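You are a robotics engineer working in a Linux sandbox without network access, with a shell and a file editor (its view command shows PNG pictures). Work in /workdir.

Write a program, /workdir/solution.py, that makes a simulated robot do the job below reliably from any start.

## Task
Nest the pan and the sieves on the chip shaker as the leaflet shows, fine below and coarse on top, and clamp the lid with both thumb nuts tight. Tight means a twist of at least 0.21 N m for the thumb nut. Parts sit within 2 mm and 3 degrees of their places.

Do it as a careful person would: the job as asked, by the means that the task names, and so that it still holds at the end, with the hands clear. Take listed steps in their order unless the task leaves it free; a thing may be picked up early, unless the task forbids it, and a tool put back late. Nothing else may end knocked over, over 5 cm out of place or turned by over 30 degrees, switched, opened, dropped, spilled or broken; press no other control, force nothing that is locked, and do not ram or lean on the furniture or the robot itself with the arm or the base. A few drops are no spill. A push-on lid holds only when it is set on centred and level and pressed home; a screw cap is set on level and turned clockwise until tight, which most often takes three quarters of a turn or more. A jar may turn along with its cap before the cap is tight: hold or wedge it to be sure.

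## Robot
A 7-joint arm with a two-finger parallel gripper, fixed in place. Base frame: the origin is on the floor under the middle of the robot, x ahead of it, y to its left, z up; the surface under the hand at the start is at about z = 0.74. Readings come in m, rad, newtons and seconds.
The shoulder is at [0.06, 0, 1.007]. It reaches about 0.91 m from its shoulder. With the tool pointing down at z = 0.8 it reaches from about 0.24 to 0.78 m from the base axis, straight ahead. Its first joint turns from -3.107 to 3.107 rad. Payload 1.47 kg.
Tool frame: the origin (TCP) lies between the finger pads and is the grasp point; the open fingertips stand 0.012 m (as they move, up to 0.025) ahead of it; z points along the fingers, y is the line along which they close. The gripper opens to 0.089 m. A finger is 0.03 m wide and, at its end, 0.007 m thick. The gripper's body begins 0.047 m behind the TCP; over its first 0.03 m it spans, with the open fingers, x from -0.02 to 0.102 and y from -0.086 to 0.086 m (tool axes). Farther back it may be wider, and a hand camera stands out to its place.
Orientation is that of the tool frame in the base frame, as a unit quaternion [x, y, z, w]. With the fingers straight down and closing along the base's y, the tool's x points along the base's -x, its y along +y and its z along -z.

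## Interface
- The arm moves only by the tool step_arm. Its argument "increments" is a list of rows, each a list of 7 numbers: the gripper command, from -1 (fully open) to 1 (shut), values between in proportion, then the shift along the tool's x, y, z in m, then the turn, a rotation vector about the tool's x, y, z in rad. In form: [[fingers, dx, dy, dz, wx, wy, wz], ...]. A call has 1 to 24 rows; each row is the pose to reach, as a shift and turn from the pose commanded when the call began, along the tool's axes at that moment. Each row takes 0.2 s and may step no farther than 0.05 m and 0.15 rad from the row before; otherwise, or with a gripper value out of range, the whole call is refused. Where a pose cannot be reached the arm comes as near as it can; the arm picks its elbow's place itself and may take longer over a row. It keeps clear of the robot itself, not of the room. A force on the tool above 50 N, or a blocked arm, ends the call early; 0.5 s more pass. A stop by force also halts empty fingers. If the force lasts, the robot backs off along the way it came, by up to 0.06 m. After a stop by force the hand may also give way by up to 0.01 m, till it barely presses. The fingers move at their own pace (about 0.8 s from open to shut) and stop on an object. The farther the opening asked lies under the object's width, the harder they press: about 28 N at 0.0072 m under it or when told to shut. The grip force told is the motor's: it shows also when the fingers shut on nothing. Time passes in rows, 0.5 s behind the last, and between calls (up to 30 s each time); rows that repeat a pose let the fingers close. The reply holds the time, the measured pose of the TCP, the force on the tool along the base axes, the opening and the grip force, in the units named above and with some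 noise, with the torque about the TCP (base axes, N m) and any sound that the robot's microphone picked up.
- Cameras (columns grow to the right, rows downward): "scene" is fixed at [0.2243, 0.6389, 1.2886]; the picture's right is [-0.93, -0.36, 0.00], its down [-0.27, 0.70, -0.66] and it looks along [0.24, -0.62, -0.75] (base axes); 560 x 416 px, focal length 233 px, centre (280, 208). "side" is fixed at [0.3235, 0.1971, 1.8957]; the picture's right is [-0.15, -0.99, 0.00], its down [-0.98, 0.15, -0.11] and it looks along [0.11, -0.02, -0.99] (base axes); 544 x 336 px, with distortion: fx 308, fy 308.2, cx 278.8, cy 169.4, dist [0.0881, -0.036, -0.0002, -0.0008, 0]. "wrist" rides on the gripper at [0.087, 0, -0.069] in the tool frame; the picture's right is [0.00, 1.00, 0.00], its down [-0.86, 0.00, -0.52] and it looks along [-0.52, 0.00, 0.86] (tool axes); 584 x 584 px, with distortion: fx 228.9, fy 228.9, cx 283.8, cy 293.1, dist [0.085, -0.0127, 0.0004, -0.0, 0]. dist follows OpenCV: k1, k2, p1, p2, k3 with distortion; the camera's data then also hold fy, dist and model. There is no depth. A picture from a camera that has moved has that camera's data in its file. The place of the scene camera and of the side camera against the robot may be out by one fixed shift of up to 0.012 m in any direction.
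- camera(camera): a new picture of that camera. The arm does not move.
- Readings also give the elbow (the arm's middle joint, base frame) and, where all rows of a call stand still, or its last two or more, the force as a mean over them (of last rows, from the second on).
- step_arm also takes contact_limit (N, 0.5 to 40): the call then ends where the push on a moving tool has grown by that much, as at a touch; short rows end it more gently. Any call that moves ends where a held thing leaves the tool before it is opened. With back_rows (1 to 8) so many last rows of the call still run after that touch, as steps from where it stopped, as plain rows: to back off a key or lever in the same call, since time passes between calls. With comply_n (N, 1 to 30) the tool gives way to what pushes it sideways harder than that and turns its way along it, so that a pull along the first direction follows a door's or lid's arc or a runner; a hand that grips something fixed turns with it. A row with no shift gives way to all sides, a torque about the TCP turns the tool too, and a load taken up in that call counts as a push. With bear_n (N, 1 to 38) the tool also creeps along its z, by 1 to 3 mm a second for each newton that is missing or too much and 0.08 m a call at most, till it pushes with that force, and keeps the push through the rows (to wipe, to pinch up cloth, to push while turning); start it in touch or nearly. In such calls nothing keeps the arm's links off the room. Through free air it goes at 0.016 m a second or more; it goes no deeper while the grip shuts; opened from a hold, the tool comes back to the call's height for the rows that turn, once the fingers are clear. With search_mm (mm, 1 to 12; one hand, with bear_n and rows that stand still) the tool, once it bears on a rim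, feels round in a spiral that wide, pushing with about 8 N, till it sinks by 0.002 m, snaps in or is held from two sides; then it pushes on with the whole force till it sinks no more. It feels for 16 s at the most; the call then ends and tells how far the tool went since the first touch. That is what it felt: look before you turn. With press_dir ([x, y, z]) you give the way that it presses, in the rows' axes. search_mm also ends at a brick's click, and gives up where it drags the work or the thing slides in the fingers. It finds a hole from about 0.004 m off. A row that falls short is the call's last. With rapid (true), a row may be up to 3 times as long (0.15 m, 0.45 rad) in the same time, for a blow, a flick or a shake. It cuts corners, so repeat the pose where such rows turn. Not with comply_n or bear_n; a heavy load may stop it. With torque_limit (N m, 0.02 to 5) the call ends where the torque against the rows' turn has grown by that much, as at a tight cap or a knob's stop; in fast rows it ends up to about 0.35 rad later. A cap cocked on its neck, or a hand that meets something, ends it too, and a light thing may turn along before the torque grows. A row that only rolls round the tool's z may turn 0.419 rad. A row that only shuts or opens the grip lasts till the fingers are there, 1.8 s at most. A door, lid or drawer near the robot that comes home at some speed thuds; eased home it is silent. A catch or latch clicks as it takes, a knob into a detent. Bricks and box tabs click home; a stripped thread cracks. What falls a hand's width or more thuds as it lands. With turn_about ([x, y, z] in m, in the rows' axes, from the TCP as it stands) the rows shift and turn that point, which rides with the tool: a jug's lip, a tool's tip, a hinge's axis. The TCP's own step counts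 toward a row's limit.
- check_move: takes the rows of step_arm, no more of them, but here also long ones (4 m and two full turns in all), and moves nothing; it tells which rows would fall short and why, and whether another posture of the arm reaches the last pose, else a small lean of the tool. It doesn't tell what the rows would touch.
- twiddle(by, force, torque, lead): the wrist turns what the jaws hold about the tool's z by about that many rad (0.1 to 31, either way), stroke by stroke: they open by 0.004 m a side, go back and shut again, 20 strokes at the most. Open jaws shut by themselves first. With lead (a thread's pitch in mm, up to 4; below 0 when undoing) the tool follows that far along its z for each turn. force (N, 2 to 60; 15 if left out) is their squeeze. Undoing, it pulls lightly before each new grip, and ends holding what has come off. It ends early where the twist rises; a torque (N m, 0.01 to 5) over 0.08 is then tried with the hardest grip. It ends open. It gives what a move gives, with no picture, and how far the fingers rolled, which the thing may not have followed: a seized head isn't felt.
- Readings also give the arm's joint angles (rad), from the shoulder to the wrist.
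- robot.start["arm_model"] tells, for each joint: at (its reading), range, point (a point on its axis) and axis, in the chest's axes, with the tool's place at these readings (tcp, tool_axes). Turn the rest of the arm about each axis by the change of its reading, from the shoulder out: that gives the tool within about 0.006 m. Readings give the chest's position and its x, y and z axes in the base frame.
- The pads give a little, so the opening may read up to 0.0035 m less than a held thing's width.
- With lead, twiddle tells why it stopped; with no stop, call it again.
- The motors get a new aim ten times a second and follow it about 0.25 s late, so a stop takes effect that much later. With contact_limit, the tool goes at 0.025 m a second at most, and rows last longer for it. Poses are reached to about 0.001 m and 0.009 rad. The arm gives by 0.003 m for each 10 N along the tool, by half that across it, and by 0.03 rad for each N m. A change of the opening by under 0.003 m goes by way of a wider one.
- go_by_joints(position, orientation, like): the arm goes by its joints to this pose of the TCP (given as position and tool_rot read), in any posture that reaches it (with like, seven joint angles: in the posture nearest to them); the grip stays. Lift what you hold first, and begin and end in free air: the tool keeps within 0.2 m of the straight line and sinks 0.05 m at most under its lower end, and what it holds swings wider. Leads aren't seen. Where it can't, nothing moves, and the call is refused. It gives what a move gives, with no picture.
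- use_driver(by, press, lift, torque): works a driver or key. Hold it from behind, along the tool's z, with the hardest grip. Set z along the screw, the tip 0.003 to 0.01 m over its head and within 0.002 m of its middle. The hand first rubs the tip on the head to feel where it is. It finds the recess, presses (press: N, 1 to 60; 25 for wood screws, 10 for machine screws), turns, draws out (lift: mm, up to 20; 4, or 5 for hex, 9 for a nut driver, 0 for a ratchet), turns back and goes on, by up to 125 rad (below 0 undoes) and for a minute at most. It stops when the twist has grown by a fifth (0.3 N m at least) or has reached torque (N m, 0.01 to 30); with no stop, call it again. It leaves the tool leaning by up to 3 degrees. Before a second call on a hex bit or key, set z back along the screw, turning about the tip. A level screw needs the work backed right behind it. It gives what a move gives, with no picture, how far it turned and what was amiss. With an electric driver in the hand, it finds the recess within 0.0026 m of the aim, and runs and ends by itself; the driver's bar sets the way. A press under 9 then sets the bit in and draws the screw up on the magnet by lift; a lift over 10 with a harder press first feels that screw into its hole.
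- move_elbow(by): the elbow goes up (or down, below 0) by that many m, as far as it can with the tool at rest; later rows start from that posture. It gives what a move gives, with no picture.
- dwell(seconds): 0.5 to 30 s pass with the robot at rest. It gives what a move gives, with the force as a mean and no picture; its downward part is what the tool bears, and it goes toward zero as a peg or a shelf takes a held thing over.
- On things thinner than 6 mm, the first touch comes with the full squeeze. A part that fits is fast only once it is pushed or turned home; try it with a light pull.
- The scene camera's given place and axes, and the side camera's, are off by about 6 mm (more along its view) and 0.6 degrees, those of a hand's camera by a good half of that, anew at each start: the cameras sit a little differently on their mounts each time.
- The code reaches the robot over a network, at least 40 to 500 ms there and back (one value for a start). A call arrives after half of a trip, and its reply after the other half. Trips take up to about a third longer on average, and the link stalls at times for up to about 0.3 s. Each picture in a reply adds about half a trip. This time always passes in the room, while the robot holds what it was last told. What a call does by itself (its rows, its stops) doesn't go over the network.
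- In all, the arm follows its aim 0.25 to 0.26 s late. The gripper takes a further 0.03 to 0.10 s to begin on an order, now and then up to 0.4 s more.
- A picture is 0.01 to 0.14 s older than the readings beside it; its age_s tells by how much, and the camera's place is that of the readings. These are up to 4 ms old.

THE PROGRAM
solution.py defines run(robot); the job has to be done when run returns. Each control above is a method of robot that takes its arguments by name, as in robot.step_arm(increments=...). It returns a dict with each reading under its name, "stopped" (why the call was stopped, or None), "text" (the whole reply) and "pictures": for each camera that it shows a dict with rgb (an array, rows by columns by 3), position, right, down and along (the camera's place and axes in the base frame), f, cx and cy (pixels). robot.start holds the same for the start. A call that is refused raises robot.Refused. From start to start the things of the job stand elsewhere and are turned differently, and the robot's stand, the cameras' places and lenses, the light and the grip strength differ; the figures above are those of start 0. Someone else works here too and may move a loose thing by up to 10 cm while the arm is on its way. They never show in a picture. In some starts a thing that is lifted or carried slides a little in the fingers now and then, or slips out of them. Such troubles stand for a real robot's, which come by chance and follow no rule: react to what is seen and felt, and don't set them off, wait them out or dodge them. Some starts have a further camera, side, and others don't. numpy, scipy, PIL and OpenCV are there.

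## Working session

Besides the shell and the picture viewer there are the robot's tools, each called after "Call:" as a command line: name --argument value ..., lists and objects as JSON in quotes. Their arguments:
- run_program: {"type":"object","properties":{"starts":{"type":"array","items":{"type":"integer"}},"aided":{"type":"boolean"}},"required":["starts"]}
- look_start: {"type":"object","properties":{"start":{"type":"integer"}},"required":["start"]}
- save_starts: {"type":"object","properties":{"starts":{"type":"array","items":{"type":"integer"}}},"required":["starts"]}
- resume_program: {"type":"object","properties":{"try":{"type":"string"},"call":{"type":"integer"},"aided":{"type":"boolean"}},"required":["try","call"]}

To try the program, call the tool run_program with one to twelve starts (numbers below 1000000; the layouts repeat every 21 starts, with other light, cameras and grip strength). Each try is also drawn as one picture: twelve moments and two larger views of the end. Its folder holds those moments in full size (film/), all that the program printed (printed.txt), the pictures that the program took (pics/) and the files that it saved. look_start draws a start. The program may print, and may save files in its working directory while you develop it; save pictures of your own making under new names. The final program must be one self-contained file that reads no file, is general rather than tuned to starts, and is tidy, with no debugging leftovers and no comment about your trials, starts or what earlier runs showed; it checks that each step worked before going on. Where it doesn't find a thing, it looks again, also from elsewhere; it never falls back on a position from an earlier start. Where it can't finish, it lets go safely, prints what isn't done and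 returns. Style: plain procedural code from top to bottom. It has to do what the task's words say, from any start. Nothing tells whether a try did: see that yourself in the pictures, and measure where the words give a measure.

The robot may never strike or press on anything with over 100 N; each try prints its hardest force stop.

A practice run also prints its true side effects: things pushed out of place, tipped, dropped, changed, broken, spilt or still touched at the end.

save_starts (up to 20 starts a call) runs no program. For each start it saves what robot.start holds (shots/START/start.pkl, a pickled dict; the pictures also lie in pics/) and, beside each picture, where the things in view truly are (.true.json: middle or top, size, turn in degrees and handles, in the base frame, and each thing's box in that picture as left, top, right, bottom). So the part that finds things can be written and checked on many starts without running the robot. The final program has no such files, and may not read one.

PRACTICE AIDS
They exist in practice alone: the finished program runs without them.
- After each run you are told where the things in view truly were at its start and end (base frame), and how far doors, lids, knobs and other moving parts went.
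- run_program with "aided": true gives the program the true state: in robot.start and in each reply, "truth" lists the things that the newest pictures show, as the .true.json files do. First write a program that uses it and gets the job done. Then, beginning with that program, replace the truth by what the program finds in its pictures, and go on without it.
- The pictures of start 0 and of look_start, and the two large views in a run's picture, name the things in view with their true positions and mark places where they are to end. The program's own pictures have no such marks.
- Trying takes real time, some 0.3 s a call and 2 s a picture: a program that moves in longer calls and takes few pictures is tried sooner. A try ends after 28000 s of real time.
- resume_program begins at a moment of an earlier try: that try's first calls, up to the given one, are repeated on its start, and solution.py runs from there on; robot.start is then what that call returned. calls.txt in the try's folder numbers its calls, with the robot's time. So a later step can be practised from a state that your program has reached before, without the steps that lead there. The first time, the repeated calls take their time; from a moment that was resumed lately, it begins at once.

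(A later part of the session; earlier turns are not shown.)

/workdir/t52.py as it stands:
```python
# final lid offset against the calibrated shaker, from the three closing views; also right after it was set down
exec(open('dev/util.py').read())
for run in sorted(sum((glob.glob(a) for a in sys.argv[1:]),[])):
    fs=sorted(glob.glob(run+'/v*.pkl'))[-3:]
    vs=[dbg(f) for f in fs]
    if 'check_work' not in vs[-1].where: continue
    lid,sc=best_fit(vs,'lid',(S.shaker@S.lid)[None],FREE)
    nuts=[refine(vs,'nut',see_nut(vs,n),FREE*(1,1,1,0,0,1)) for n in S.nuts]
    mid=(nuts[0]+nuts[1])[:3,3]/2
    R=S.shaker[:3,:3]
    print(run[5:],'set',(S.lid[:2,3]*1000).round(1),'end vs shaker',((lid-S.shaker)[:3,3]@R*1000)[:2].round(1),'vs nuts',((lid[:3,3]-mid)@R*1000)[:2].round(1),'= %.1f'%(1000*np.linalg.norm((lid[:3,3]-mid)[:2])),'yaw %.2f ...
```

```bash
cd /workdir && ls && cat build.sh && python3 scan.py 'runs/044_*' | tail -60; python3 t52.py 'runs/044_*' | tail -30
```

```text
__pycache__
build.sh
dev
pics
runs
scan.py
shots
solution.py
src
src_bak_014
src_bak_019
src_bak_023
src_bak_028
src_bak_032
src_bak_038
start0
t1.py
t10.py
t11.py
t12.py
t13.py
t14.py
t15.py
t16.py
t17.py
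t18.py
t19.py
t2.py
t20.py
t21.py
t22.py
t23.py
t24.py
t25.py
t26.py
t27.py
t28.py
t29.py
t3.py
t30.py
t31.py
t32.py
t33.py
t34.py
t35.py
t36.py
t37.py
t38.py
t39.py
t4.py
t40.py
t41.py
t42.py
t43.py
t44.py
t45.py
t46.py
t47.py
t48.py
t49.py
t5.py
t50.py
t51.py
t52.py
t53.py
t54.py
t55.py
t56.py
t57.py
t58.py
t6.py
t7.py
t8.py
t9.py
tr.sh
trace.txt
#!/bin/bash
cd /workdir
cat src/p*.py > solution.py
if [ "$1" != final ]; then echo -e "\n\n_best_fit_plain = best_fit" >> solution.py; cat dev/debug.py >> solution.py; [ -n "$2" ] && cat "$2" >> solution.py; fi
python3 -m py_compile solution.py && echo built
044_start136 Fmax 8.2 #207stroke | #85:2 probes 5, #264:6grasp Lost(), #267:survey, #298:search, #298:STOP
044_start137 Fmax 6.2 #358stroke | #62:1 probes 5, #136:thud, #136:5fetch Lost(), #148:set_aside, #154:5fetch Lost(), #269:set_aside, #275:6fetch Lost(), #287:set_aside, #293:6fetch Lost(), #307:STOP, #307:6grasp Lost(), #330:search, #330:STOP
044_start138 Fmax 5.5 #194stroke | #131:5grasp Lost(), #240:search, #240:STOP
044_start139 Fmax 6.3 #417stroke | #62:grasp fit 0.12, #62:2grasp Lost(), #76:bring fit 0.44, #144:search, #144:STOP, #216:thud, #216:6fetch Lost(), #233:set_aside, #239:6fetch Lost(), #250:set_aside, #256:6fetch Lost()
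044_start140 Fmax 5.5 #277stroke | 
044_start141 Fmax 8.5 #201stroke | #108:4grasp Lost()
044_start142 Fmax 6.4 #356stroke | #50:thud, #50:1fetch Lost(), #121:grasp fit 0.12, #121:4grasp Lost(), #131:4grasp Lost()
044_start143 Fmax 4.8 #257stroke | #40:0 probes 5, #67:1 probes 5
044_start144 Fmax 8.6 #284stroke | #21:grasp fit 0.11, #21:0grasp Lost(), #70:1 probes 5
044_start145 Fmax 5.2 #267stroke | #129:5grasp Lost()
044_start146 Fmax 4.9 #274stroke | #62:grasp fit 0.16, #62:2grasp Lost()
044_start147 Fmax 6.9 #311stroke | #28:thud, #28:STOP, #28:0fetch Lost(), #152:search, #152:STOP, #223:6grasp Lost(), #246:search, #246:STOP
044_start136 set [-0.6 -0.7] end vs shaker [-0.  -0.4] vs nuts [ 0.3 -0.2] = 0.4 yaw 0.14 tilt 0.2 far 0.63
044_start137 set [-0.4  0.2] end vs shaker [0.1 0.2] vs nuts [ 0.2 -0. ] = 0.2 yaw -0.19 tilt 0.6 far 0.61
044_start138 set [-0.7 -0.1] end vs shaker [-0.4 -0.2] vs nuts [-0.4 -0.2] = 0.5 yaw -0.71 tilt 0.9 far 0.54
044_start139 set [0.1 0.2] end vs shaker [0.2 0. ] vs nuts [ 0.4 -0.2] = 0.4 yaw -0.49 tilt 0.1 far 0.44
044_start140 set [-0.5  0.3] end vs shaker [-0.4  0.5] vs nuts [-0.5  0.7] = 0.9 yaw 0.13 tilt 1.6 far 0.40
044_start141 set [ 0.7 -0.1] end vs shaker [ 0.7 -0.1] vs nuts [ 0.7 -0.1] = 0.7 yaw -0.18 tilt 1.6 far 0.62
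044_start142 set [-0.   0.4] end vs shaker [0.1 0.6] vs nuts [0.4 0.8] = 0.9 yaw 0.20 tilt 1.6 far 0.63
044_start143 set [-0.6  0.8] end vs shaker [-0.3  0.8] vs nuts [-0.4  0.8] = 0.9 yaw -0.09 tilt 1.4 far 0.51
044_start144 set [0.3 0.2] end vs shaker [0.5 0.2] vs nuts [0.6 0.1] = 0.6 yaw -0.77 tilt 1.3 far 0.47
044_start145 set [-0.4  0.1] end vs shaker [-0.3 -0.3] vs nuts [-0.2 -0.4] = 0.4 yaw -0.90 tilt 1.2 far 0.44
044_start146 set [-0.3  0.2] end vs shaker [0.2 0.4] vs nuts [0.6 0.1] = 0.6 yaw 0.24 tilt 0.3 far 0.51
044_start147 set [-0.1  0.6] end vs shaker [0.4 0.6] vs nuts [0.5 0.6] = 0.8 yaw 0.83 tilt 1.9 far 0.62
```

```bash
cd /workdir && wc -l src/*.py && cat src/p1_base.py && cat dev/ex19.py
```

```text
  245 src/p1_base.py
  347 src/p2_vision.py
  319 src/p3_plan.py
  548 src/p4_act.py
  110 src/p5_setup.py
 1569 total
"""Nest the pan and the sieves on the chip shaker, put the lid on and tighten both thumb nuts.

The things are found by fitting their outlines to pictures of the wrist camera. Each part is
looked at again before it is gripped, in the fingers and in its place; one that has been moved or
has slipped is looked for and fetched anew. The job itself is do_job, at the end of the file.

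Lengths are in m, angles in rad. A pose is a 4 x 4 matrix in the base frame; the frame of a
thing has its origin in the middle of its underside and z along its axis.
"""
import itertools
from types import SimpleNamespace

import cv2
import numpy as np
from scipy.spatial.transform import Rotation

# The parts, bottom to top, and their dimensions.
BOWLS = ('pan', 'fine sieve', 'medium sieve', 'coarse sieve')
PARTS = (*BOWLS, 'lid', 'nut', 'nut')
LID, FIRST_NUT = PARTS.index('lid'), PARTS.index('nut')
BOWL_R, BOWL_WALL, BOWL_H, SKIRT = 0.051, 0.003, 0.042, 0.008
BASE_L, BASE_W, BASE_H = 0.100, 0.070, 0.046
RING_IN, RING_OUT, RING_H = 0.048, 0.054, 0.054
ROD_X, ROD_R, ROD_H = 0.072, 0.0037, 0.207
LID_R, LID_H, BAR_L, BAR_W, BAR_H, HOLE_R = 0.053, 0.003, 0.088, 0.014, 0.006, 0.0053
KNOB_R, KNOB_H = 0.012, 0.030
NUT_R, NUT_H, BOSS_R, BOSS_H, NUT_HOLE = 0.015, 0.016, 0.008, 0.006, 0.0044
LEAD_IN, PITCH, FLAT = 0.0035, 0.00125, np.pi / 6
STACK_H = BASE_H + 4 * (BOWL_H - SKIRT) + SKIRT
TABLE_Z = 0.74

FULL_GAP = 0.089
X, Y, Z = np.eye(3)

# What is known about the robot and the job so far; set_up lists the fields.
S = SimpleNamespace()


class Failed(Exception):
    """A step cannot be finished."""


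class Lost(Exception):
    """The part is not, or no longer, in the fingers."""


# ---------------------------------------------------------------- geometry

def frame(position=(0, 0, 0), axes=np.eye(3)):
    pose = np.eye(4)
    pose[:3, :3], pose[:3, 3] = axes, position
    return pose


def turn(rotvec):
    return frame(axes=cv2.Rodrigues(np.asarray(rotvec, float))[0])


def upright(position, yaw=0.0):
    return frame(position) @ turn(yaw * Z)


def raised(pose, height):
    return frame(height * Z) @ pose


def inverse(pose):
    return frame(-pose[:3, 3] @ pose[:3, :3], pose[:3, :3].T)


def place(pose, points):
    return points @ np.swapaxes(pose[..., :3, :3], -1, -2) + pose[..., None, :3, 3]


def rotvec_of(pose):
    return Rotation.from_matrix(pose[..., :3, :3]).as_rotvec()


def yaw_of(pose):
    return np.arctan2(pose[1, 0] - pose[0, 1], pose[0, 0] + pose[1, 1])


def tilt_of(pose):
    return np.arccos(min(abs(pose[2, 2]), 1.0))


def apart(a, b):
    """Horizontal distance between two poses."""
    return np.linalg.norm(a[:2, 3] - b[:2, 3])


def close_to(a, b, distance, angle):
    return np.linalg.norm((a - b)[:3, 3]) < distance and np.linalg.norm(rotvec_of(inverse(a) @ b)) < angle


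def wrap(angle, period=2 * np.pi):
    return (angle + period / 2) % period - period / 2


def nudged(pose, by):
    """The pose shifted by by[:3] and turned by by[3:], both in its own axes."""
    return pose @ frame(by[:3]) @ turn(by[3:])


def between(start, end):
    """The nudge that takes one pose to another."""
    change = inverse(start) @ end
    return np.concatenate([change[:3, 3], rotvec_of(change)])


def lying(spot, quarters):
    """The pose of a nut that is tipped over by so many quarter turns, with its head over the spot."""
    middle = (BOSS_H + NUT_H) / 2
    height = (middle, NUT_R * np.cos(FLAT / 2), NUT_H - middle)[quarters]
    return raised(spot, height) @ turn(quarters * np.pi / 2 * Y) @ frame(-middle * Z)


def tipped(pose):
    """By how many quarter turns a thing is tipped over."""
    return 1 - round(pose[2, 2])


def righted(pose):
    """The pose that a fallen nut would have if it stood upright in its place."""
    return pose @ inverse(lying(np.eye(4), tipped(pose)))


def tip_reach(gap):
    """How far the fingertips stand ahead of the TCP."""
    return 0.025 - 0.013 * (max(gap, 0) / FULL_GAP) ** 3.5


def hand_boxes(gap):
    """The hand as boxes (low corner, high corner) in the tool frame; fingers come first."""
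    half, tip = gap / 2, tip_reach(gap)
    boxes = []
    for width, inner, outer, back, front in ((0.016, half, half + 0.008, 0.024, 0.0),
                                             (0.016, half, half + 0.020, 0.062, 0.018),
                                             (0.020, half / 2, half + 0.044, 0.100, 0.055)):
        boxes.append([(-width, inner, tip - back), (width, outer, tip - front)])
        boxes.append([(-width, -outer, tip - back), (width, -inner, tip - front)])
    boxes += [[(-0.027, -0.055, -0.090), (0.027, 0.055, -0.047)],
              [(-0.058, -0.055, -0.290), (0.040, 0.055, -0.085)],
              [(0.030, -0.008, -0.135), (0.085, 0.008, -0.075)],
              [(0.068, -0.014, -0.095), (0.104, 0.014, -0.055)]]
    return np.array(boxes)


def corners(box):
    return np.array(list(itertools.product(*box.T)))


# ---------------------------------------------------------------- the things' edges

def circle(radius, z, count, x=0.0):
    """Edges are arrays of rows: a point, then the edge's direction there."""
    angle = (np.arange(count) + 0.5) * 2 * np.pi / count
    cos, sin, zero = np.cos(angle), np.sin(angle), np.zeros(count)
    return np.column_stack([x + radius * cos, radius * sin, zero + z, -sin, cos, zero])


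def line(start, end, count):
    start, span = np.asarray(start, float), np.subtract(end, start)
    points = start + span * ((np.arange(count) + 0.5) / count)[:, None]
    return np.hstack([points, np.tile(span / np.linalg.norm(span), (count, 1))])


def polygon(vertices, spacing):
    ends = zip(vertices, np.roll(vertices, -1, axis=0))
    return np.vstack([line(a, b, max(2, int(np.linalg.norm(b - a) / spacing))) for a, b in ends])


def rectangle(x, y, z, spacing):
    return polygon(np.array([(x, -y, z), (x, y, z), (-x, y, z), (-x, -y, z)]), spacing)


def facing(edges, eye):
    """The part of an anticlockwise level outline whose wall is seen from the eye."""
    sight = eye - edges[:, :3]
    outward = np.cross(edges[:, 3:], Z)
    return edges[(sight * outward).sum(1) > 0.1 * np.linalg.norm(sight, axis=1)]


def flanks(radius, low, high, count, eye, x=0.0):
    """The two outline edges of an upright cylinder."""
    across = np.cross(eye - x * X, Z)
    across *= radius / (np.linalg.norm(across) + 1e-9)
    feet = (x * X + across, x * X - across)
    return np.vstack([line(foot + low * Z, foot + high * Z, count) for foot in feet])


def unhidden(edges, eye, radius, low, high):
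    """The edges that are not behind an upright cylinder on the axis."""
    points = edges[:, :3]
    seen = np.ones(len(points), bool)
    for z in np.linspace(low, high, 12):
        share = (z - points[:, 2]) / (eye[2] - points[:, 2])
        crossing = points[:, :2] + share[:, None] * (eye[:2] - points[:, :2])
        seen &= (share < 0) | (np.linalg.norm(crossing, axis=1) > radius)
    return edges[seen]


def nut_outline(eye):
    """The edges of a nut that show from above, from the side or from below."""
    top, bottom = (polygon(circle(NUT_R, z, 12)[:, :3], 0.002) for z in (NUT_H, BOSS_H))
    slope = eye[2] / (np.linalg.norm(eye[:2]) + 1e-9)
    if slope > 0.5:
        return np.vstack([top, facing(bottom, eye), circle(NUT_HOLE, NUT_H, 16)])
    edges = [facing(top, eye), flanks(NUT_R, BOSS_H, NUT_H, 5, eye), flanks(BOSS_R, 0, BOSS_H / 2, 2, eye)]
    if slope < -0.25:
        edges += [unhidden(bottom, eye, BOSS_R, 0, BOSS_H), circle(BOSS_R, 0, 32), circle(NUT_HOLE, 0, 16)]
    else:
        edges += [facing(bottom, eye), facing(circle(BOSS_R, 0, 24), eye)]
    return np.vstack(edges)


def outline(kind, eye):
    """The edges of a thing that show from the eye, all in its own frame; a closed shaker shows its lid."""
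    if kind in BOWLS:
        return np.vstack([circle(BOWL_R, BOWL_H, 72), circle(BOWL_R - BOWL_WALL, BOWL_H, 72),
                          facing(circle(BOWL_R, SKIRT, 48), eye)])
    if kind == 'nut':
        return nut_outline(eye)
    if kind == 'boss':
        edges = np.vstack([circle(BOSS_R, z, 32) for z in (0, BOSS_H)])
        return edges[edges[:, :2] @ eye[:2] > 0]
    if kind == 'lid':
        disc = circle(LID_R, LID_H, 60)
        flat = np.vstack([disc[np.abs(disc[:, 1]) > BAR_W + 0.003], rectangle(BAR_L, BAR_W, BAR_H, 0.006),
                          circle(HOLE_R, BAR_H, 16, ROD_X), circle(HOLE_R, BAR_H, 16, -ROD_X)])
        return np.vstack([unhidden(flat, eye, KNOB_R + 0.001, BAR_H, KNOB_H), circle(KNOB_R, KNOB_H - 0.001, 16),
                          flanks(KNOB_R, BAR_H, KNOB_H - 0.002, 4, eye)])
    if S.lid is not None:
        edges = outline('lid', place(inverse(S.lid), eye[None])[0])
        return np.hstack([place(S.lid, edges[:, :3]), edges[:, 3:] @ S.lid[:3, :3].T])
    edges = [rectangle(BASE_L, BASE_W, BASE_H, 0.012), circle(RING_IN, RING_H, 60), circle(RING_OUT, RING_H, 60)]
    for x in (ROD_X, -ROD_X):
        edges += [flanks(ROD_R, RING_H, ROD_H - 0.003, 20, eye, x), circle(ROD_R, ROD_H, 8, x)]
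    return unhidden(np.vstack(edges), eye, BOWL_R + 0.001, RING_H + 0.001, S.stack) if S.stack else np.vstack(edges)


def hull_points(kind):
    """Points that span a part, in its own frame."""
    points = outline(kind, Z)[:, :3]
    return np.vstack([points, points * (1, 1, 0)])

# practice: push a nut (on its side or upright) against the base or the leaflet, then fetch it
def _truth(name='thumb nut'):
    T = []
    for cam in S.robot.start['pictures']:
        T += S.robot.camera(camera=cam)['truth']; _D.calls += 1
    return sorted({(tuple(t['centre']), t['tilt'], t['yaw']) for t in T if t['name'] == name})

def _only(goal, f):
    global alike
    keep = alike
    alike = lambda kind, pose: [pose] if pose is goal else keep(kind, pose)
    try: return f()
    finally: alike = keep

def _scene(rng, side, leaflet):
    goal = goal_of(5)
    pose = locate('nut', goal, S.mine)
    if side:
        end = lying(free_spot(), 1) @ turn(np.pi * Z)
        way = choose_grip('nut', pose, end)
        if not way: return None
        move(grasp('nut', pose, way)); set_aside(end); rise()
        S.fallen = True; S.loose[-1] = ('nut', upright((*S.loose[-1][1][:2, 3], S.table)))
        pose = locate('nut', goal, S.loose[-1][1])
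    S.mine = pose
    for _ in range(40):
        if leaflet:
            (c, _, yaw), = leaflet
            n = upright((0, 0, 0), np.radians(yaw) - np.pi / 2)[:3, 0]
            wall = np.array([c[0], c[1], S.table]) + 0.10 * n + np.cross(Z, n) * rng.uniform(-0.15, 0.15)
            if how_far(frame(wall)) > 0.81: continue
        else:
            k = rng.integers(4); n = (S.shaker @ turn(k * np.pi / 2 * Z))[:3, 0]
            half, length = (BASE_L, BASE_W) if k % 2 == 0 else (BASE_W, BASE_L)
            wall = S.shaker[:3, 3] + half * n + np.cross(Z, n) * rng.uniform(-0.7, 0.7) * length
        head = upright(wall, np.arctan2(n[1], n[0]))
        pushes = [head @ frame(0.115 * X) @ turn(np.pi * (l > 0) * Z) @ corner_grip(l) for l in ((0.3,) if leaflet else (-0.35, 0.3))]
        pushes = [p for p in pushes if approach((frame(-0.065 * n) @ p)[None], np.zeros(1), [0.0], 0.055, obstacles(pose))]
        push = pushes and approach(pushes[0][None], np.zeros(1), [0.0], 0.055, obstacles(pose))
        if not push: continue
        end = lying(upright(wall + 0.058 * n, rng.uniform(-np.pi, np.pi)), tipped(pose))
        way = _only(end, lambda: choose_grip('nut', pose, end))
        if way: break
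    else: return None
    move(grasp('nut', pose, way)); _only(end, lambda: set_aside(end)); rise()
    S.mine = S.loose[-1][1]
    set_gap(0.012); travel(push.hover); move(raised(push.final, 0.03)); move(push.final, 0.005, contact_limit=4)
    move(frame(-0.075 * n) @ push.final, 0.003, contact_limit=2.5)
    move(frame(0.01 * n) @ S.aim); lift(0.05); rise()
    T = min(_truth(), key=lambda t: np.linalg.norm(t[0][:2] - wall[:2]))
    return T, round(float((np.array(T[0]) - wall) @ n), 3), round(wrap(T[2] - np.degrees(yaw_of(head)), 180))

def do_job():
    lift(max(0, S.table + 0.36 - hand()[2, 3]), 0.03)
    take_stock()
    leaflet = [(k[1], 0, -90) for k in _D.truth if k[0] == 'leaflet'][:1]
    leaflet = _truth('leaflet')[:1] or leaflet
    for nut in barred_nuts(): persist('nut', bring_closer, nut)
    for index, kind in enumerate(PARTS[:5]):
        pose = persist(kind, fit_part, index)
        S.left.remove(kind)
        if kind in BOWLS: S.stack = goal_of(index)[2, 3] - S.table + BOWL_H
        else: S.lid = inverse(S.shaker) @ upright((*pose[:2, 3], S.table + STACK_H), yaw_of(pose))
    rng = np.random.default_rng(int(abs(S.shaker[0, 3]) * 1e5))
    S.mine = free_spot()
    for side, leaf in ((1, None), (1, None), (1, leaflet), (0, leaflet)):
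        try: r = _scene(rng, side, leaf)
        except Lost:
            S.fallen = True; get_clear('nut'); r = 'lost in set-up'
        print('SCENE', side, bool(leaf), r); _log('SCENE', r)
        persist('nut', lambda _: (fetch('nut', goal_of(5), S.mine), set_aside(free_spot())), 0)
        S.mine = S.loose[-1][1]; rise(); print('  recovered, blocked', len(S.blocked))
_drag_out = drag_out
def drag_out(n):
    try: _drag_out(n); print('  dragged')
    except Lost: print('  drag blocked'); raise
```

```bash
cd /workdir && cat src/p2_vision.py
```

```text
# ---------------------------------------------------------------- pictures

def camera_axes(picture):
    return Rotation.from_matrix(np.column_stack([picture['right'], picture['down'], picture['along']])).as_matrix()


def slopes_of(image):
    """Squared colour gradients as two channels, with the doubled angle, so that an edge's sign does not count."""
    dx, dy = (cv2.Sobel(image, -1, *order) / 8 for order in ((1, 0), (0, 1)))
    return np.dstack([(dx * dx - dy * dy).sum(2), (2 * dx * dy).sum(2)])


def make_view(picture, reading):
    """A wrist picture with the hand's pose, its edge strengths and where the hand hides the room."""
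    rgb = picture['rgb'].astype(np.float32)
    view = SimpleNamespace(
        hand=frame(reading['position'], camera_axes(picture) @ S.told_axes.T),
        focal=np.array([picture['f'], picture.get('fy', picture['f'])]),
        centre=np.array([picture['cx'], picture['cy']]) - 0.5,
        dist=np.array(picture.get('dist', np.zeros(5))),
        colour=cv2.GaussianBlur(rgb, (0, 0), 0.6) + 4,
        image=cv2.GaussianBlur(16 * np.sqrt(rgb + 4), (0, 0), 0.6),
        gap=reading['finger_gap'], rings={})
    view.slopes = slopes_of(view.image)
    view.open = np.zeros(rgb.shape[:2], np.uint8)
    view.open[4:-4, 4:-4] = 1
    for box in hand_boxes(reading['finger_gap'])[:7]:
        pixels = project(view, place(view.hand, corners(box)))
        cv2.fillConvexPoly(view.open, cv2.convexHull(pixels.round().astype(np.int32)), 0)
    view.open[int(project(view, place(view.hand, np.array([[0.027, 0, -0.047]])))[0, 1]):] = 0
    return view


def hide_load(view):
    """Mark where the held part hides the room."""
    points = 1.04 * hull_points(S.held)
    for piece in (points[np.linalg.norm(points[:, :2], axis=1) < 0.056], points[np.abs(points[:, 1]) < 0.016]):
        pixels = project(view, place(view.hand @ S.load, piece))
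        cv2.fillConvexPoly(view.open, cv2.convexHull(pixels.round().astype(np.int32)), 0)


def project(view, points):
    """The pixels at which points of the room show."""
    camera = view.hand @ S.mount
    local = (points - camera[:3, 3]) @ camera[:3, :3]
    x, y = (np.clip(local[..., i] / np.maximum(local[..., 2], 1e-3), -2, 2) for i in (0, 1))
    k1, k2, p1, p2, k3 = view.dist
    r2 = x * x + y * y
    scale = 1 + r2 * (k1 + r2 * (k2 + r2 * k3))
    return view.centre + view.focal * np.stack([x * scale + 2 * p1 * x * y + p2 * (r2 + 2 * x * x),
                                                y * scale + 2 * p2 * x * y + p1 * (r2 + 2 * y * y)], -1)


def sample(image, pixels, method=cv2.INTER_LINEAR):
    pixels = np.atleast_3d(pixels if pixels.ndim > 2 else pixels[None]).astype(np.float32)
    return cv2.remap(image, pixels[..., 0], pixels[..., 1], method)


def behind_rods(view, points):
    """For points of the room: whether a rod of the shaker stands between them and the camera."""
    sight = (view.hand @ S.mount)[:3, 3] - points
    offset = points - place(S.shaker, np.array([(ROD_X, 0, ROD_H), (-ROD_X, 0, ROD_H)]))[:, None]
    share = np.clip(-(offset * sight)[..., :2].sum(2) / ((sight[:, :2] ** 2).sum(1) + 1e-12), 0, 1)
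    passing = offset + share[..., None] * sight
    return ((np.linalg.norm(passing[..., :2], axis=2) < ROD_R + 0.001) & (passing[..., 2] < 0.004)).any(0)


def edges_in(view, kind, pose):
    edges = outline(kind, (inverse(pose) @ view.hand @ S.mount)[:3, 3])
    return edges[~behind_rods(view, place(pose, edges[:, :3]))] if kind in BOWLS and S.shaker is not None else edges


def trace(view, edges, poses):
    """Pixels, normals in the picture and visibility of a thing's edges at one or many poses."""
    points = place(poses, edges[:, :3])
    pixels = project(view, points)
    along = project(view, place(poses, edges[:, :3] + 1e-4 * edges[:, 3:])) - pixels
    normals = along[..., ::-1] * (1, -1) / (np.linalg.norm(along, axis=-1, keepdims=True) + 1e-12)
    seen = sample(view.open, pixels, cv2.INTER_NEAREST).reshape(pixels.shape[:-1]) > 0
    if view.gap > 0.02:
        seen |= (np.abs(place(inverse(view.hand), points) - 0.015 * Z) < (0.025, view.gap / 2 + 0.001, 0.025)).all(-1)
    return pixels, normals, seen


def evidence(views, kind, poses, blur=0.0):
    """For each pose, from 0 to 1: how much of the thing's outline the pictures show there."""
    total, count = 0, 0
    for view in views:
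        edges = edges_in(view, kind, poses[len(poses) // 2])
        slopes = cv2.GaussianBlur(view.slopes, (0, 0), blur) if blur else view.slopes
        pixels, normals, seen = trace(view, edges[::2] if blur else edges, poses)
        slope, (nx, ny) = sample(slopes, pixels), np.moveaxis(normals, -1, 0)
        strength = np.sqrt(np.maximum(slope[..., 0] * (nx * nx - ny * ny) + slope[..., 1] * 2 * nx * ny, 0))
        total = total + (seen * strength / (strength + 6)).sum(1)
        count = count + seen.sum(1)
    return total / np.maximum(count, 0.4 * seen.shape[1])


def match_edges(view, kind, pose, reach):
    """The picture's edges within reach pixels of the outline: model points, pixels, normals."""
    edges = edges_in(view, kind, pose)
    pixels, normals, seen = trace(view, edges, pose)
    steps = np.arange(-reach - 1, reach + 1.01, 0.25)
    across = pixels[:, None] + steps[:, None] * normals[:, None]
    sideways = normals[:, None, ::-1] * (1, -1)
    profile = sum(sample(view.image, across + k * sideways, cv2.INTER_CUBIC) for k in (-1, 0, 1)) / 3
    slope = np.linalg.norm(profile[:, 4:] - profile[:, :-4], axis=2)
    before, middle, after, steps = slope[:, :-2], slope[:, 1:-1], slope[:, 2:], steps[3:-3]
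    merit = (middle > before) * (middle >= after) * np.sqrt(middle) * np.exp(-0.5 * (steps / (0.6 * reach)) ** 2)
    best = np.arange(len(edges)), merit.argmax(1)
    bend = np.minimum(before[best] - 2 * middle[best] + after[best], -1e-6)
    offset = steps[best[1]] + 0.125 * (before[best] - after[best]) / bend
    good = seen & (merit[best] > 0) & (middle[best] > 3)
    return edges[good, :3], (pixels + offset[:, None] * normals)[good], normals[good]


def linearise(view, pose, matches):
    """Misfit of the matches in pixels, and its rates for a nudge of the thing and of the camera."""
    points, pixels, normals = matches
    world, camera = place(pose, points), view.hand @ S.mount
    here = project(view, world)
    shifts = np.array([project(view, world + 1e-5 * axis) - here for axis in (X, Y, Z)]) / 1e-5
    pull = (shifts * normals).sum(2).T
    on_thing, on_camera = pull @ pose[:3, :3], -pull @ camera[:3, :3]
    return (((here - pixels) * normals).sum(1), np.hstack([on_thing, np.cross(points, on_thing)]),
            np.hstack([on_camera, np.cross(place(inverse(camera), world), on_camera)]))


def solve(misfit, rates, slack, scale):
    """The change that best removes the misfit, with little heed to outliers; slack is its likely size."""
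    rates, change = rates * slack, np.zeros(len(slack))
    for width in scale * np.geomspace(6, 1, 10):
        weighted = rates.T / (1 + ((misfit + rates @ change) / width) ** 2)
        change = -np.linalg.solve(weighted @ rates + 0.1 * np.eye(len(slack)), weighted @ misfit)
    return change * slack


# How freely a fit may shift and turn a thing along its own axes.
FREE = np.array([0.005, 0.005, 0.005, 0.1, 0.1, 0.1])


def refine(views, kind, pose, slack):
    """Fit the pose to the edges, to a fraction of a pixel."""
    for reach in (3, 2, 1.5, 1.5):
        misfits, rates, _ = zip(*(linearise(view, pose, match_edges(view, kind, pose, reach)) for view in views))
        pose = nudged(pose, solve(np.concatenate(misfits), np.vstack(rates), slack, reach / 5))
    return pose


def best_fit(views, kind, guesses, slack, tries=5):
    """Refine the most likely of the guessed poses; gives the best pose and its evidence."""
    rough = np.concatenate([evidence(views, kind, guesses[i:i + 2000], 1.2) for i in range(0, len(guesses), 2000)])
    fits = np.array([refine(views, kind, guesses[i], slack) for i in np.argsort(-rough)[:tries]])
    scores = [evidence(views, kind, fit[None])[0] for fit in fits]
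    return fits[np.argmax(scores)], max(scores)


def check_fit(view, kind, expected, guesses, slack):
    """The fit from the expected pose, unless one from the guesses is clearly better; gives it and its evidence."""
    near, far = (best_fit([view], kind, poses, slack, tries=12) for poses in (expected[None], guesses))
    return far if far[1] > near[1] + 0.04 else near


def spread(pose, *ranges):
    """The pose nudged by all combinations of the values given for x, y, z and the three turns."""
    changes = np.array(list(itertools.product(*ranges)), float)
    poses = np.tile(np.eye(4), (len(changes), 1, 1))
    poses[:, :3, :3], poses[:, :3, 3] = Rotation.from_rotvec(changes[:, 3:]).as_matrix(), changes[:, :3]
    return pose @ poses


def span(reach, step):
    return np.arange(-round(reach / step), round(reach / step) + 1) * step


# ---------------------------------------------------------------- finding things

# The evidence that counts as seen, and the less that will do for a thing right where it is expected.
SEEN, THERE = 0.48, 0.37

# Red and blue, each over green, of the bowls' walls.
HUES = ((1.06, 0.95), (0.80, 0.77), (0.85, 1.33), (1.9, 0.89))


def rings(view, radius, height, count):
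    """Places on the table over which the picture shows a level ring of this radius at this height."""
    cell = 0.002 if radius < 0.02 else 0.003
    camera = (view.hand @ S.mount)[:3, 3]
    offsets = span(min(0.7, 2.0 * (camera[2] - S.table)), cell)
    level = np.full((len(offsets), len(offsets)), S.table + height)
    grid = np.dstack([*np.meshgrid(camera[0] + offsets, camera[1] + offsets), level])
    pixels = project(view, grid)
    slopes = slopes_of(sample(view.image, pixels))
    slopes *= (sample(view.open, pixels, cv2.INTER_NEAREST) / (np.linalg.norm(slopes, axis=2) + 40))[..., None]
    xs, ys = np.meshgrid(*[span(radius + 4 * cell, cell)] * 2)
    ring = np.exp(-0.5 * ((np.hypot(xs, ys) - radius) / cell) ** 2)
    response = sum(cv2.filter2D(slopes[..., i], -1, ring * wave(2 * np.arctan2(ys, xs)) / ring.sum())
                   for i, wave in enumerate((np.cos, np.sin)))
    peaks = (response == cv2.dilate(response, np.ones((9, 9)))) & (response > 0.17)
    peaks &= np.linalg.norm(grid[..., :2] - S.shoulder[:2], axis=2) > 0.15
    return [upright(spot - height * Z) for spot in grid[peaks][np.argsort(-response[peaks])[:count]]]


def showing(views, kind, pose):
    """The views that have most of the thing in them, nearest first."""
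    views = [v for v in views if trace(v, edges_in(v, kind, pose), pose)[2].mean() > 0.55]
    return sorted(views, key=lambda v: np.linalg.norm((v.hand @ S.mount - pose)[:3, 3]))


def fit_near(views, kind, pose, reach, yaws=(0,)):
    """The best pose at the same height within reach of this one, and its evidence."""
    offsets, up = span(reach, 0.002 if kind == 'nut' else 0.003), np.abs(np.round(Z @ pose[:3, :3]))
    guesses = spread(frame(pose[:3, 3]), offsets, offsets, [0], [0], [0], yaws) @ frame(axes=pose[:3, :3])
    return best_fit(views, kind, guesses, FREE * np.concatenate([1 - up, up]), tries=3)


def colours_on(view, pose, radius, height):
    """The colours along a level circle on the thing's axis, where it is not hidden by the hand."""
    pixels = project(view, place(pose, circle(radius, height, 36)[:, :3]))
    colours = sample(view.colour, pixels)[sample(view.open, pixels, cv2.INTER_NEAREST) > 0]
    return colours if len(colours) else np.ones((1, 3))


def colour_share(view, kind, pose):
    """How much of the thing, if it is at this pose, has the right colour in the picture."""
    if kind == 'nut':
        red, green, blue = np.vstack([colours_on(view, pose, 0.0095, NUT_H), colours_on(view, pose, 0.012, 0.011)]).T
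        return np.mean((blue < 0.8 * green) & (red > 0.95 * green))
    if kind == 'lid':
        knob, plate = np.median(colours_on(view, pose, 0.006, KNOB_H), axis=0), colours_on(view, pose, 0.04, LID_H)
        return np.mean((knob.sum() < 0.85 * plate.sum(1)) & (np.ptp(np.log(plate), axis=1) < 0.25))
    if kind == 'shaker' and S.lid is not None:
        return colour_share(view, 'lid', pose @ S.lid)
    if kind == 'shaker':
        red, green, blue = colours_on(view, pose, 0.064, BASE_H).T
        return np.mean((np.abs(red / green - 0.94) < 0.14) & (np.abs(blue / green - 1) < 0.17))
    wall = colours_on(view, pose, BOWL_R - BOWL_WALL / 2, BOWL_H - 0.007)
    hues = np.linalg.norm(np.log(wall[:, None, ::2] / wall[:, None, 1:2] / np.array(HUES)), axis=2).argmin(1)
    dark = wall.sum(1) < 0.8 * np.median(view.colour[::8, ::8].sum(2))
    return np.mean((hues == BOWLS.index(kind)) & (dark | (kind != 'pan')))


def sighting(view, kind, spot):
    """The pose of a thing of this kind at about this spot and its evidence, if the picture shows one."""
    yaws = {'nut': span(0.17, 0.17), 'lid': span(np.pi / 2, 0.05), 'shaker': span(np.pi / 2, 0.05)}.get(kind, [0])
    if colour_share(view, kind, spot) > 0.4 and showing([view], kind, spot):
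        pose, score = fit_near([view], kind, spot, 0.003, yaws)
        if score > {'nut': 0.68, 'shaker': 0.52}.get(kind, 0.61) and colour_share(view, kind, pose) > 0.6:
            return score, pose
    return None


def ledges(point):
    """The heights over the table at which a nut can come to rest at this place."""
    x, y, _ = place(inverse(S.shaker), point[None])[0]
    return [height for height, there in (
        (0, abs(x) > BASE_L or abs(y) > BASE_W),
        (BASE_H, abs(x) < BASE_L and abs(y) < BASE_W and np.hypot(x, y) > RING_OUT),
        (STACK_H + LID_H, S.lid is not None and np.hypot(x, y) < LID_R),
        (ROD_H - LEAD_IN, np.hypot(x + (ROD_X if S.nuts else -ROD_X), y) < 0.008)) if there]


def overlap(view, pose, blob):
    """From 0 to 1: how well a nut at this pose covers the blob of pixels."""
    shape = np.zeros(blob.shape, np.uint8)
    for radius, low, high in ((NUT_R, BOSS_H, NUT_H), (BOSS_R, 0, BOSS_H)):
        pixels = project(view, place(pose, np.vstack([circle(radius, z, 12)[:, :3] for z in (low, high)])))
        cv2.fillConvexPoly(shape, cv2.convexHull((16 * pixels).astype(np.int32)), 1, shift=4)
    return (shape & blob).sum() / (shape | blob).sum()


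def brass_blobs(view):
    """The patches of brass colour in the picture: for each its filled shape and the ray through its middle."""
    yellow = np.clip(100 * np.log(view.colour[..., 1] / view.colour[..., 2]) + 100, 0, 255).astype(np.uint8)
    brass = (cv2.subtract(yellow, cv2.medianBlur(yellow, 151)) > 35) * view.open
    for contour in cv2.findContours(brass, cv2.RETR_EXTERNAL, cv2.CHAIN_APPROX_NONE)[0]:
        if cv2.contourArea(contour) > 25:
            blob = cv2.drawContours(np.zeros_like(brass), [contour], -1, 1, -1)
            middle = (np.argwhere(blob).mean(0)[::-1] - view.centre) / view.focal
            ray = cv2.undistortPoints(middle[None, None], np.eye(3), view.dist)[0, 0]
            yield blob, (view.hand @ S.mount)[:3, :3] @ (*ray, 1)


def fallen_nuts(view):
    """Sightings of nuts that may lie any way up, on the table or on the shaker."""
    camera, found = (view.hand @ S.mount)[:3, 3], []
    for blob, ray in brass_blobs(view):
        guesses = []
        for height in (0, BASE_H, STACK_H + LID_H, ROD_H - LEAD_IN):
            spot = camera + ray * (S.table + height + 0.012 - camera[2]) / ray[2] - 0.012 * Z
            if ray[2] < -0.4 and height in ledges(spot):
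                guesses += [upright(spot), lying(upright(spot), 2)]
                guesses += [lying(upright(spot, FLAT * k), 1) for k in range(12)]
        fits = [fit_near([view], 'nut', guess, 0.003, span(0.17, 0.17))
                for guess in guesses if overlap(view, guess, blob) > 0.45]
        flipped = any(tipped(pose) == 2 and evidence([view], 'boss', pose[None])[0] > 0.5 for pose, _ in fits)
        fits = [((score + overlap(view, pose, blob)) / 2, pose)
                for pose, score in fits if tipped(pose) != (0 if flipped else 2)]
        found += sorted(fits, key=lambda fit: fit[0])[-1:]
    return [fit for fit in found if fit[0] > 0.56]


def find(views, kind):
    """The poses of the things of a kind that stand on the table in these views, surest first."""
    ring = {'nut': (NUT_R, NUT_H), 'lid': (LID_R, LID_H),
            'shaker': (BOWL_R, max(S.stack, RING_H))}.get(kind, (BOWL_R - BOWL_WALL / 2, BOWL_H))
    found = []
    for view in views:
        if kind == 'nut' and S.fallen:
            found += fallen_nuts(view)
            continue
        if ring not in view.rings:
            view.rings[ring] = rings(view, *ring, 12)
        found += filter(None, (sighting(view, kind, spot) for spot in view.rings[ring]
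                               if kind == 'shaker' or S.shaker is None or apart(spot, S.shaker) > 0.075))
    votes = [sum(more - SEEN for more, other in found if apart(pose, other) < 0.02) + score / 100
             for score, pose in found]
    poses = []
    for index in np.argsort(votes)[::-1]:
        if all(apart(found[index][1], other) > (0.025 if kind == 'nut' else 0.09) for other in poses):
            poses.append(found[index][1])
    return poses


def calibrate(views, things):
    """Fit the camera's mount, the table's height and the things' poses to all views together."""
    poses = [pose for _, pose in things]
    slack = np.concatenate([[0.005] * 6, [0.005], np.tile([0.005, 0.005, 0.1], len(poses))])
    for first in (True, False, False, False):
        misfits, rates = [], []
        for index, ((kind, _), pose) in enumerate(zip(things, poses)):
            for view in showing(views, kind, pose):
                local, score = fit_near([view], kind, pose, 0.012) if first else (pose, 1)
                if score > SEEN:
                    misfit, by_thing, by_camera = linearise(view, pose, match_edges(view, kind, local, 1.5))
                    rows = np.zeros((len(misfit), len(slack)))
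                    rows[:, :6], rows[:, 6] = by_camera, by_thing[:, 2]
                    rows[:, 7 + 3 * index:10 + 3 * index] = by_thing[:, [0, 1, 5]]
                    misfits.append(misfit)
                    rates.append(rows)
        change = solve(np.concatenate(misfits), np.vstack(rates), slack, 1.0 if first else 0.3)
        S.mount, S.table = nudged(S.mount, change[:6]), S.table + change[6]
        poses = [nudged(pose, (x, y, change[6], 0, 0, yaw))
                 for pose, (x, y, yaw) in zip(poses, change[7:].reshape(-1, 3))]
    return poses
```

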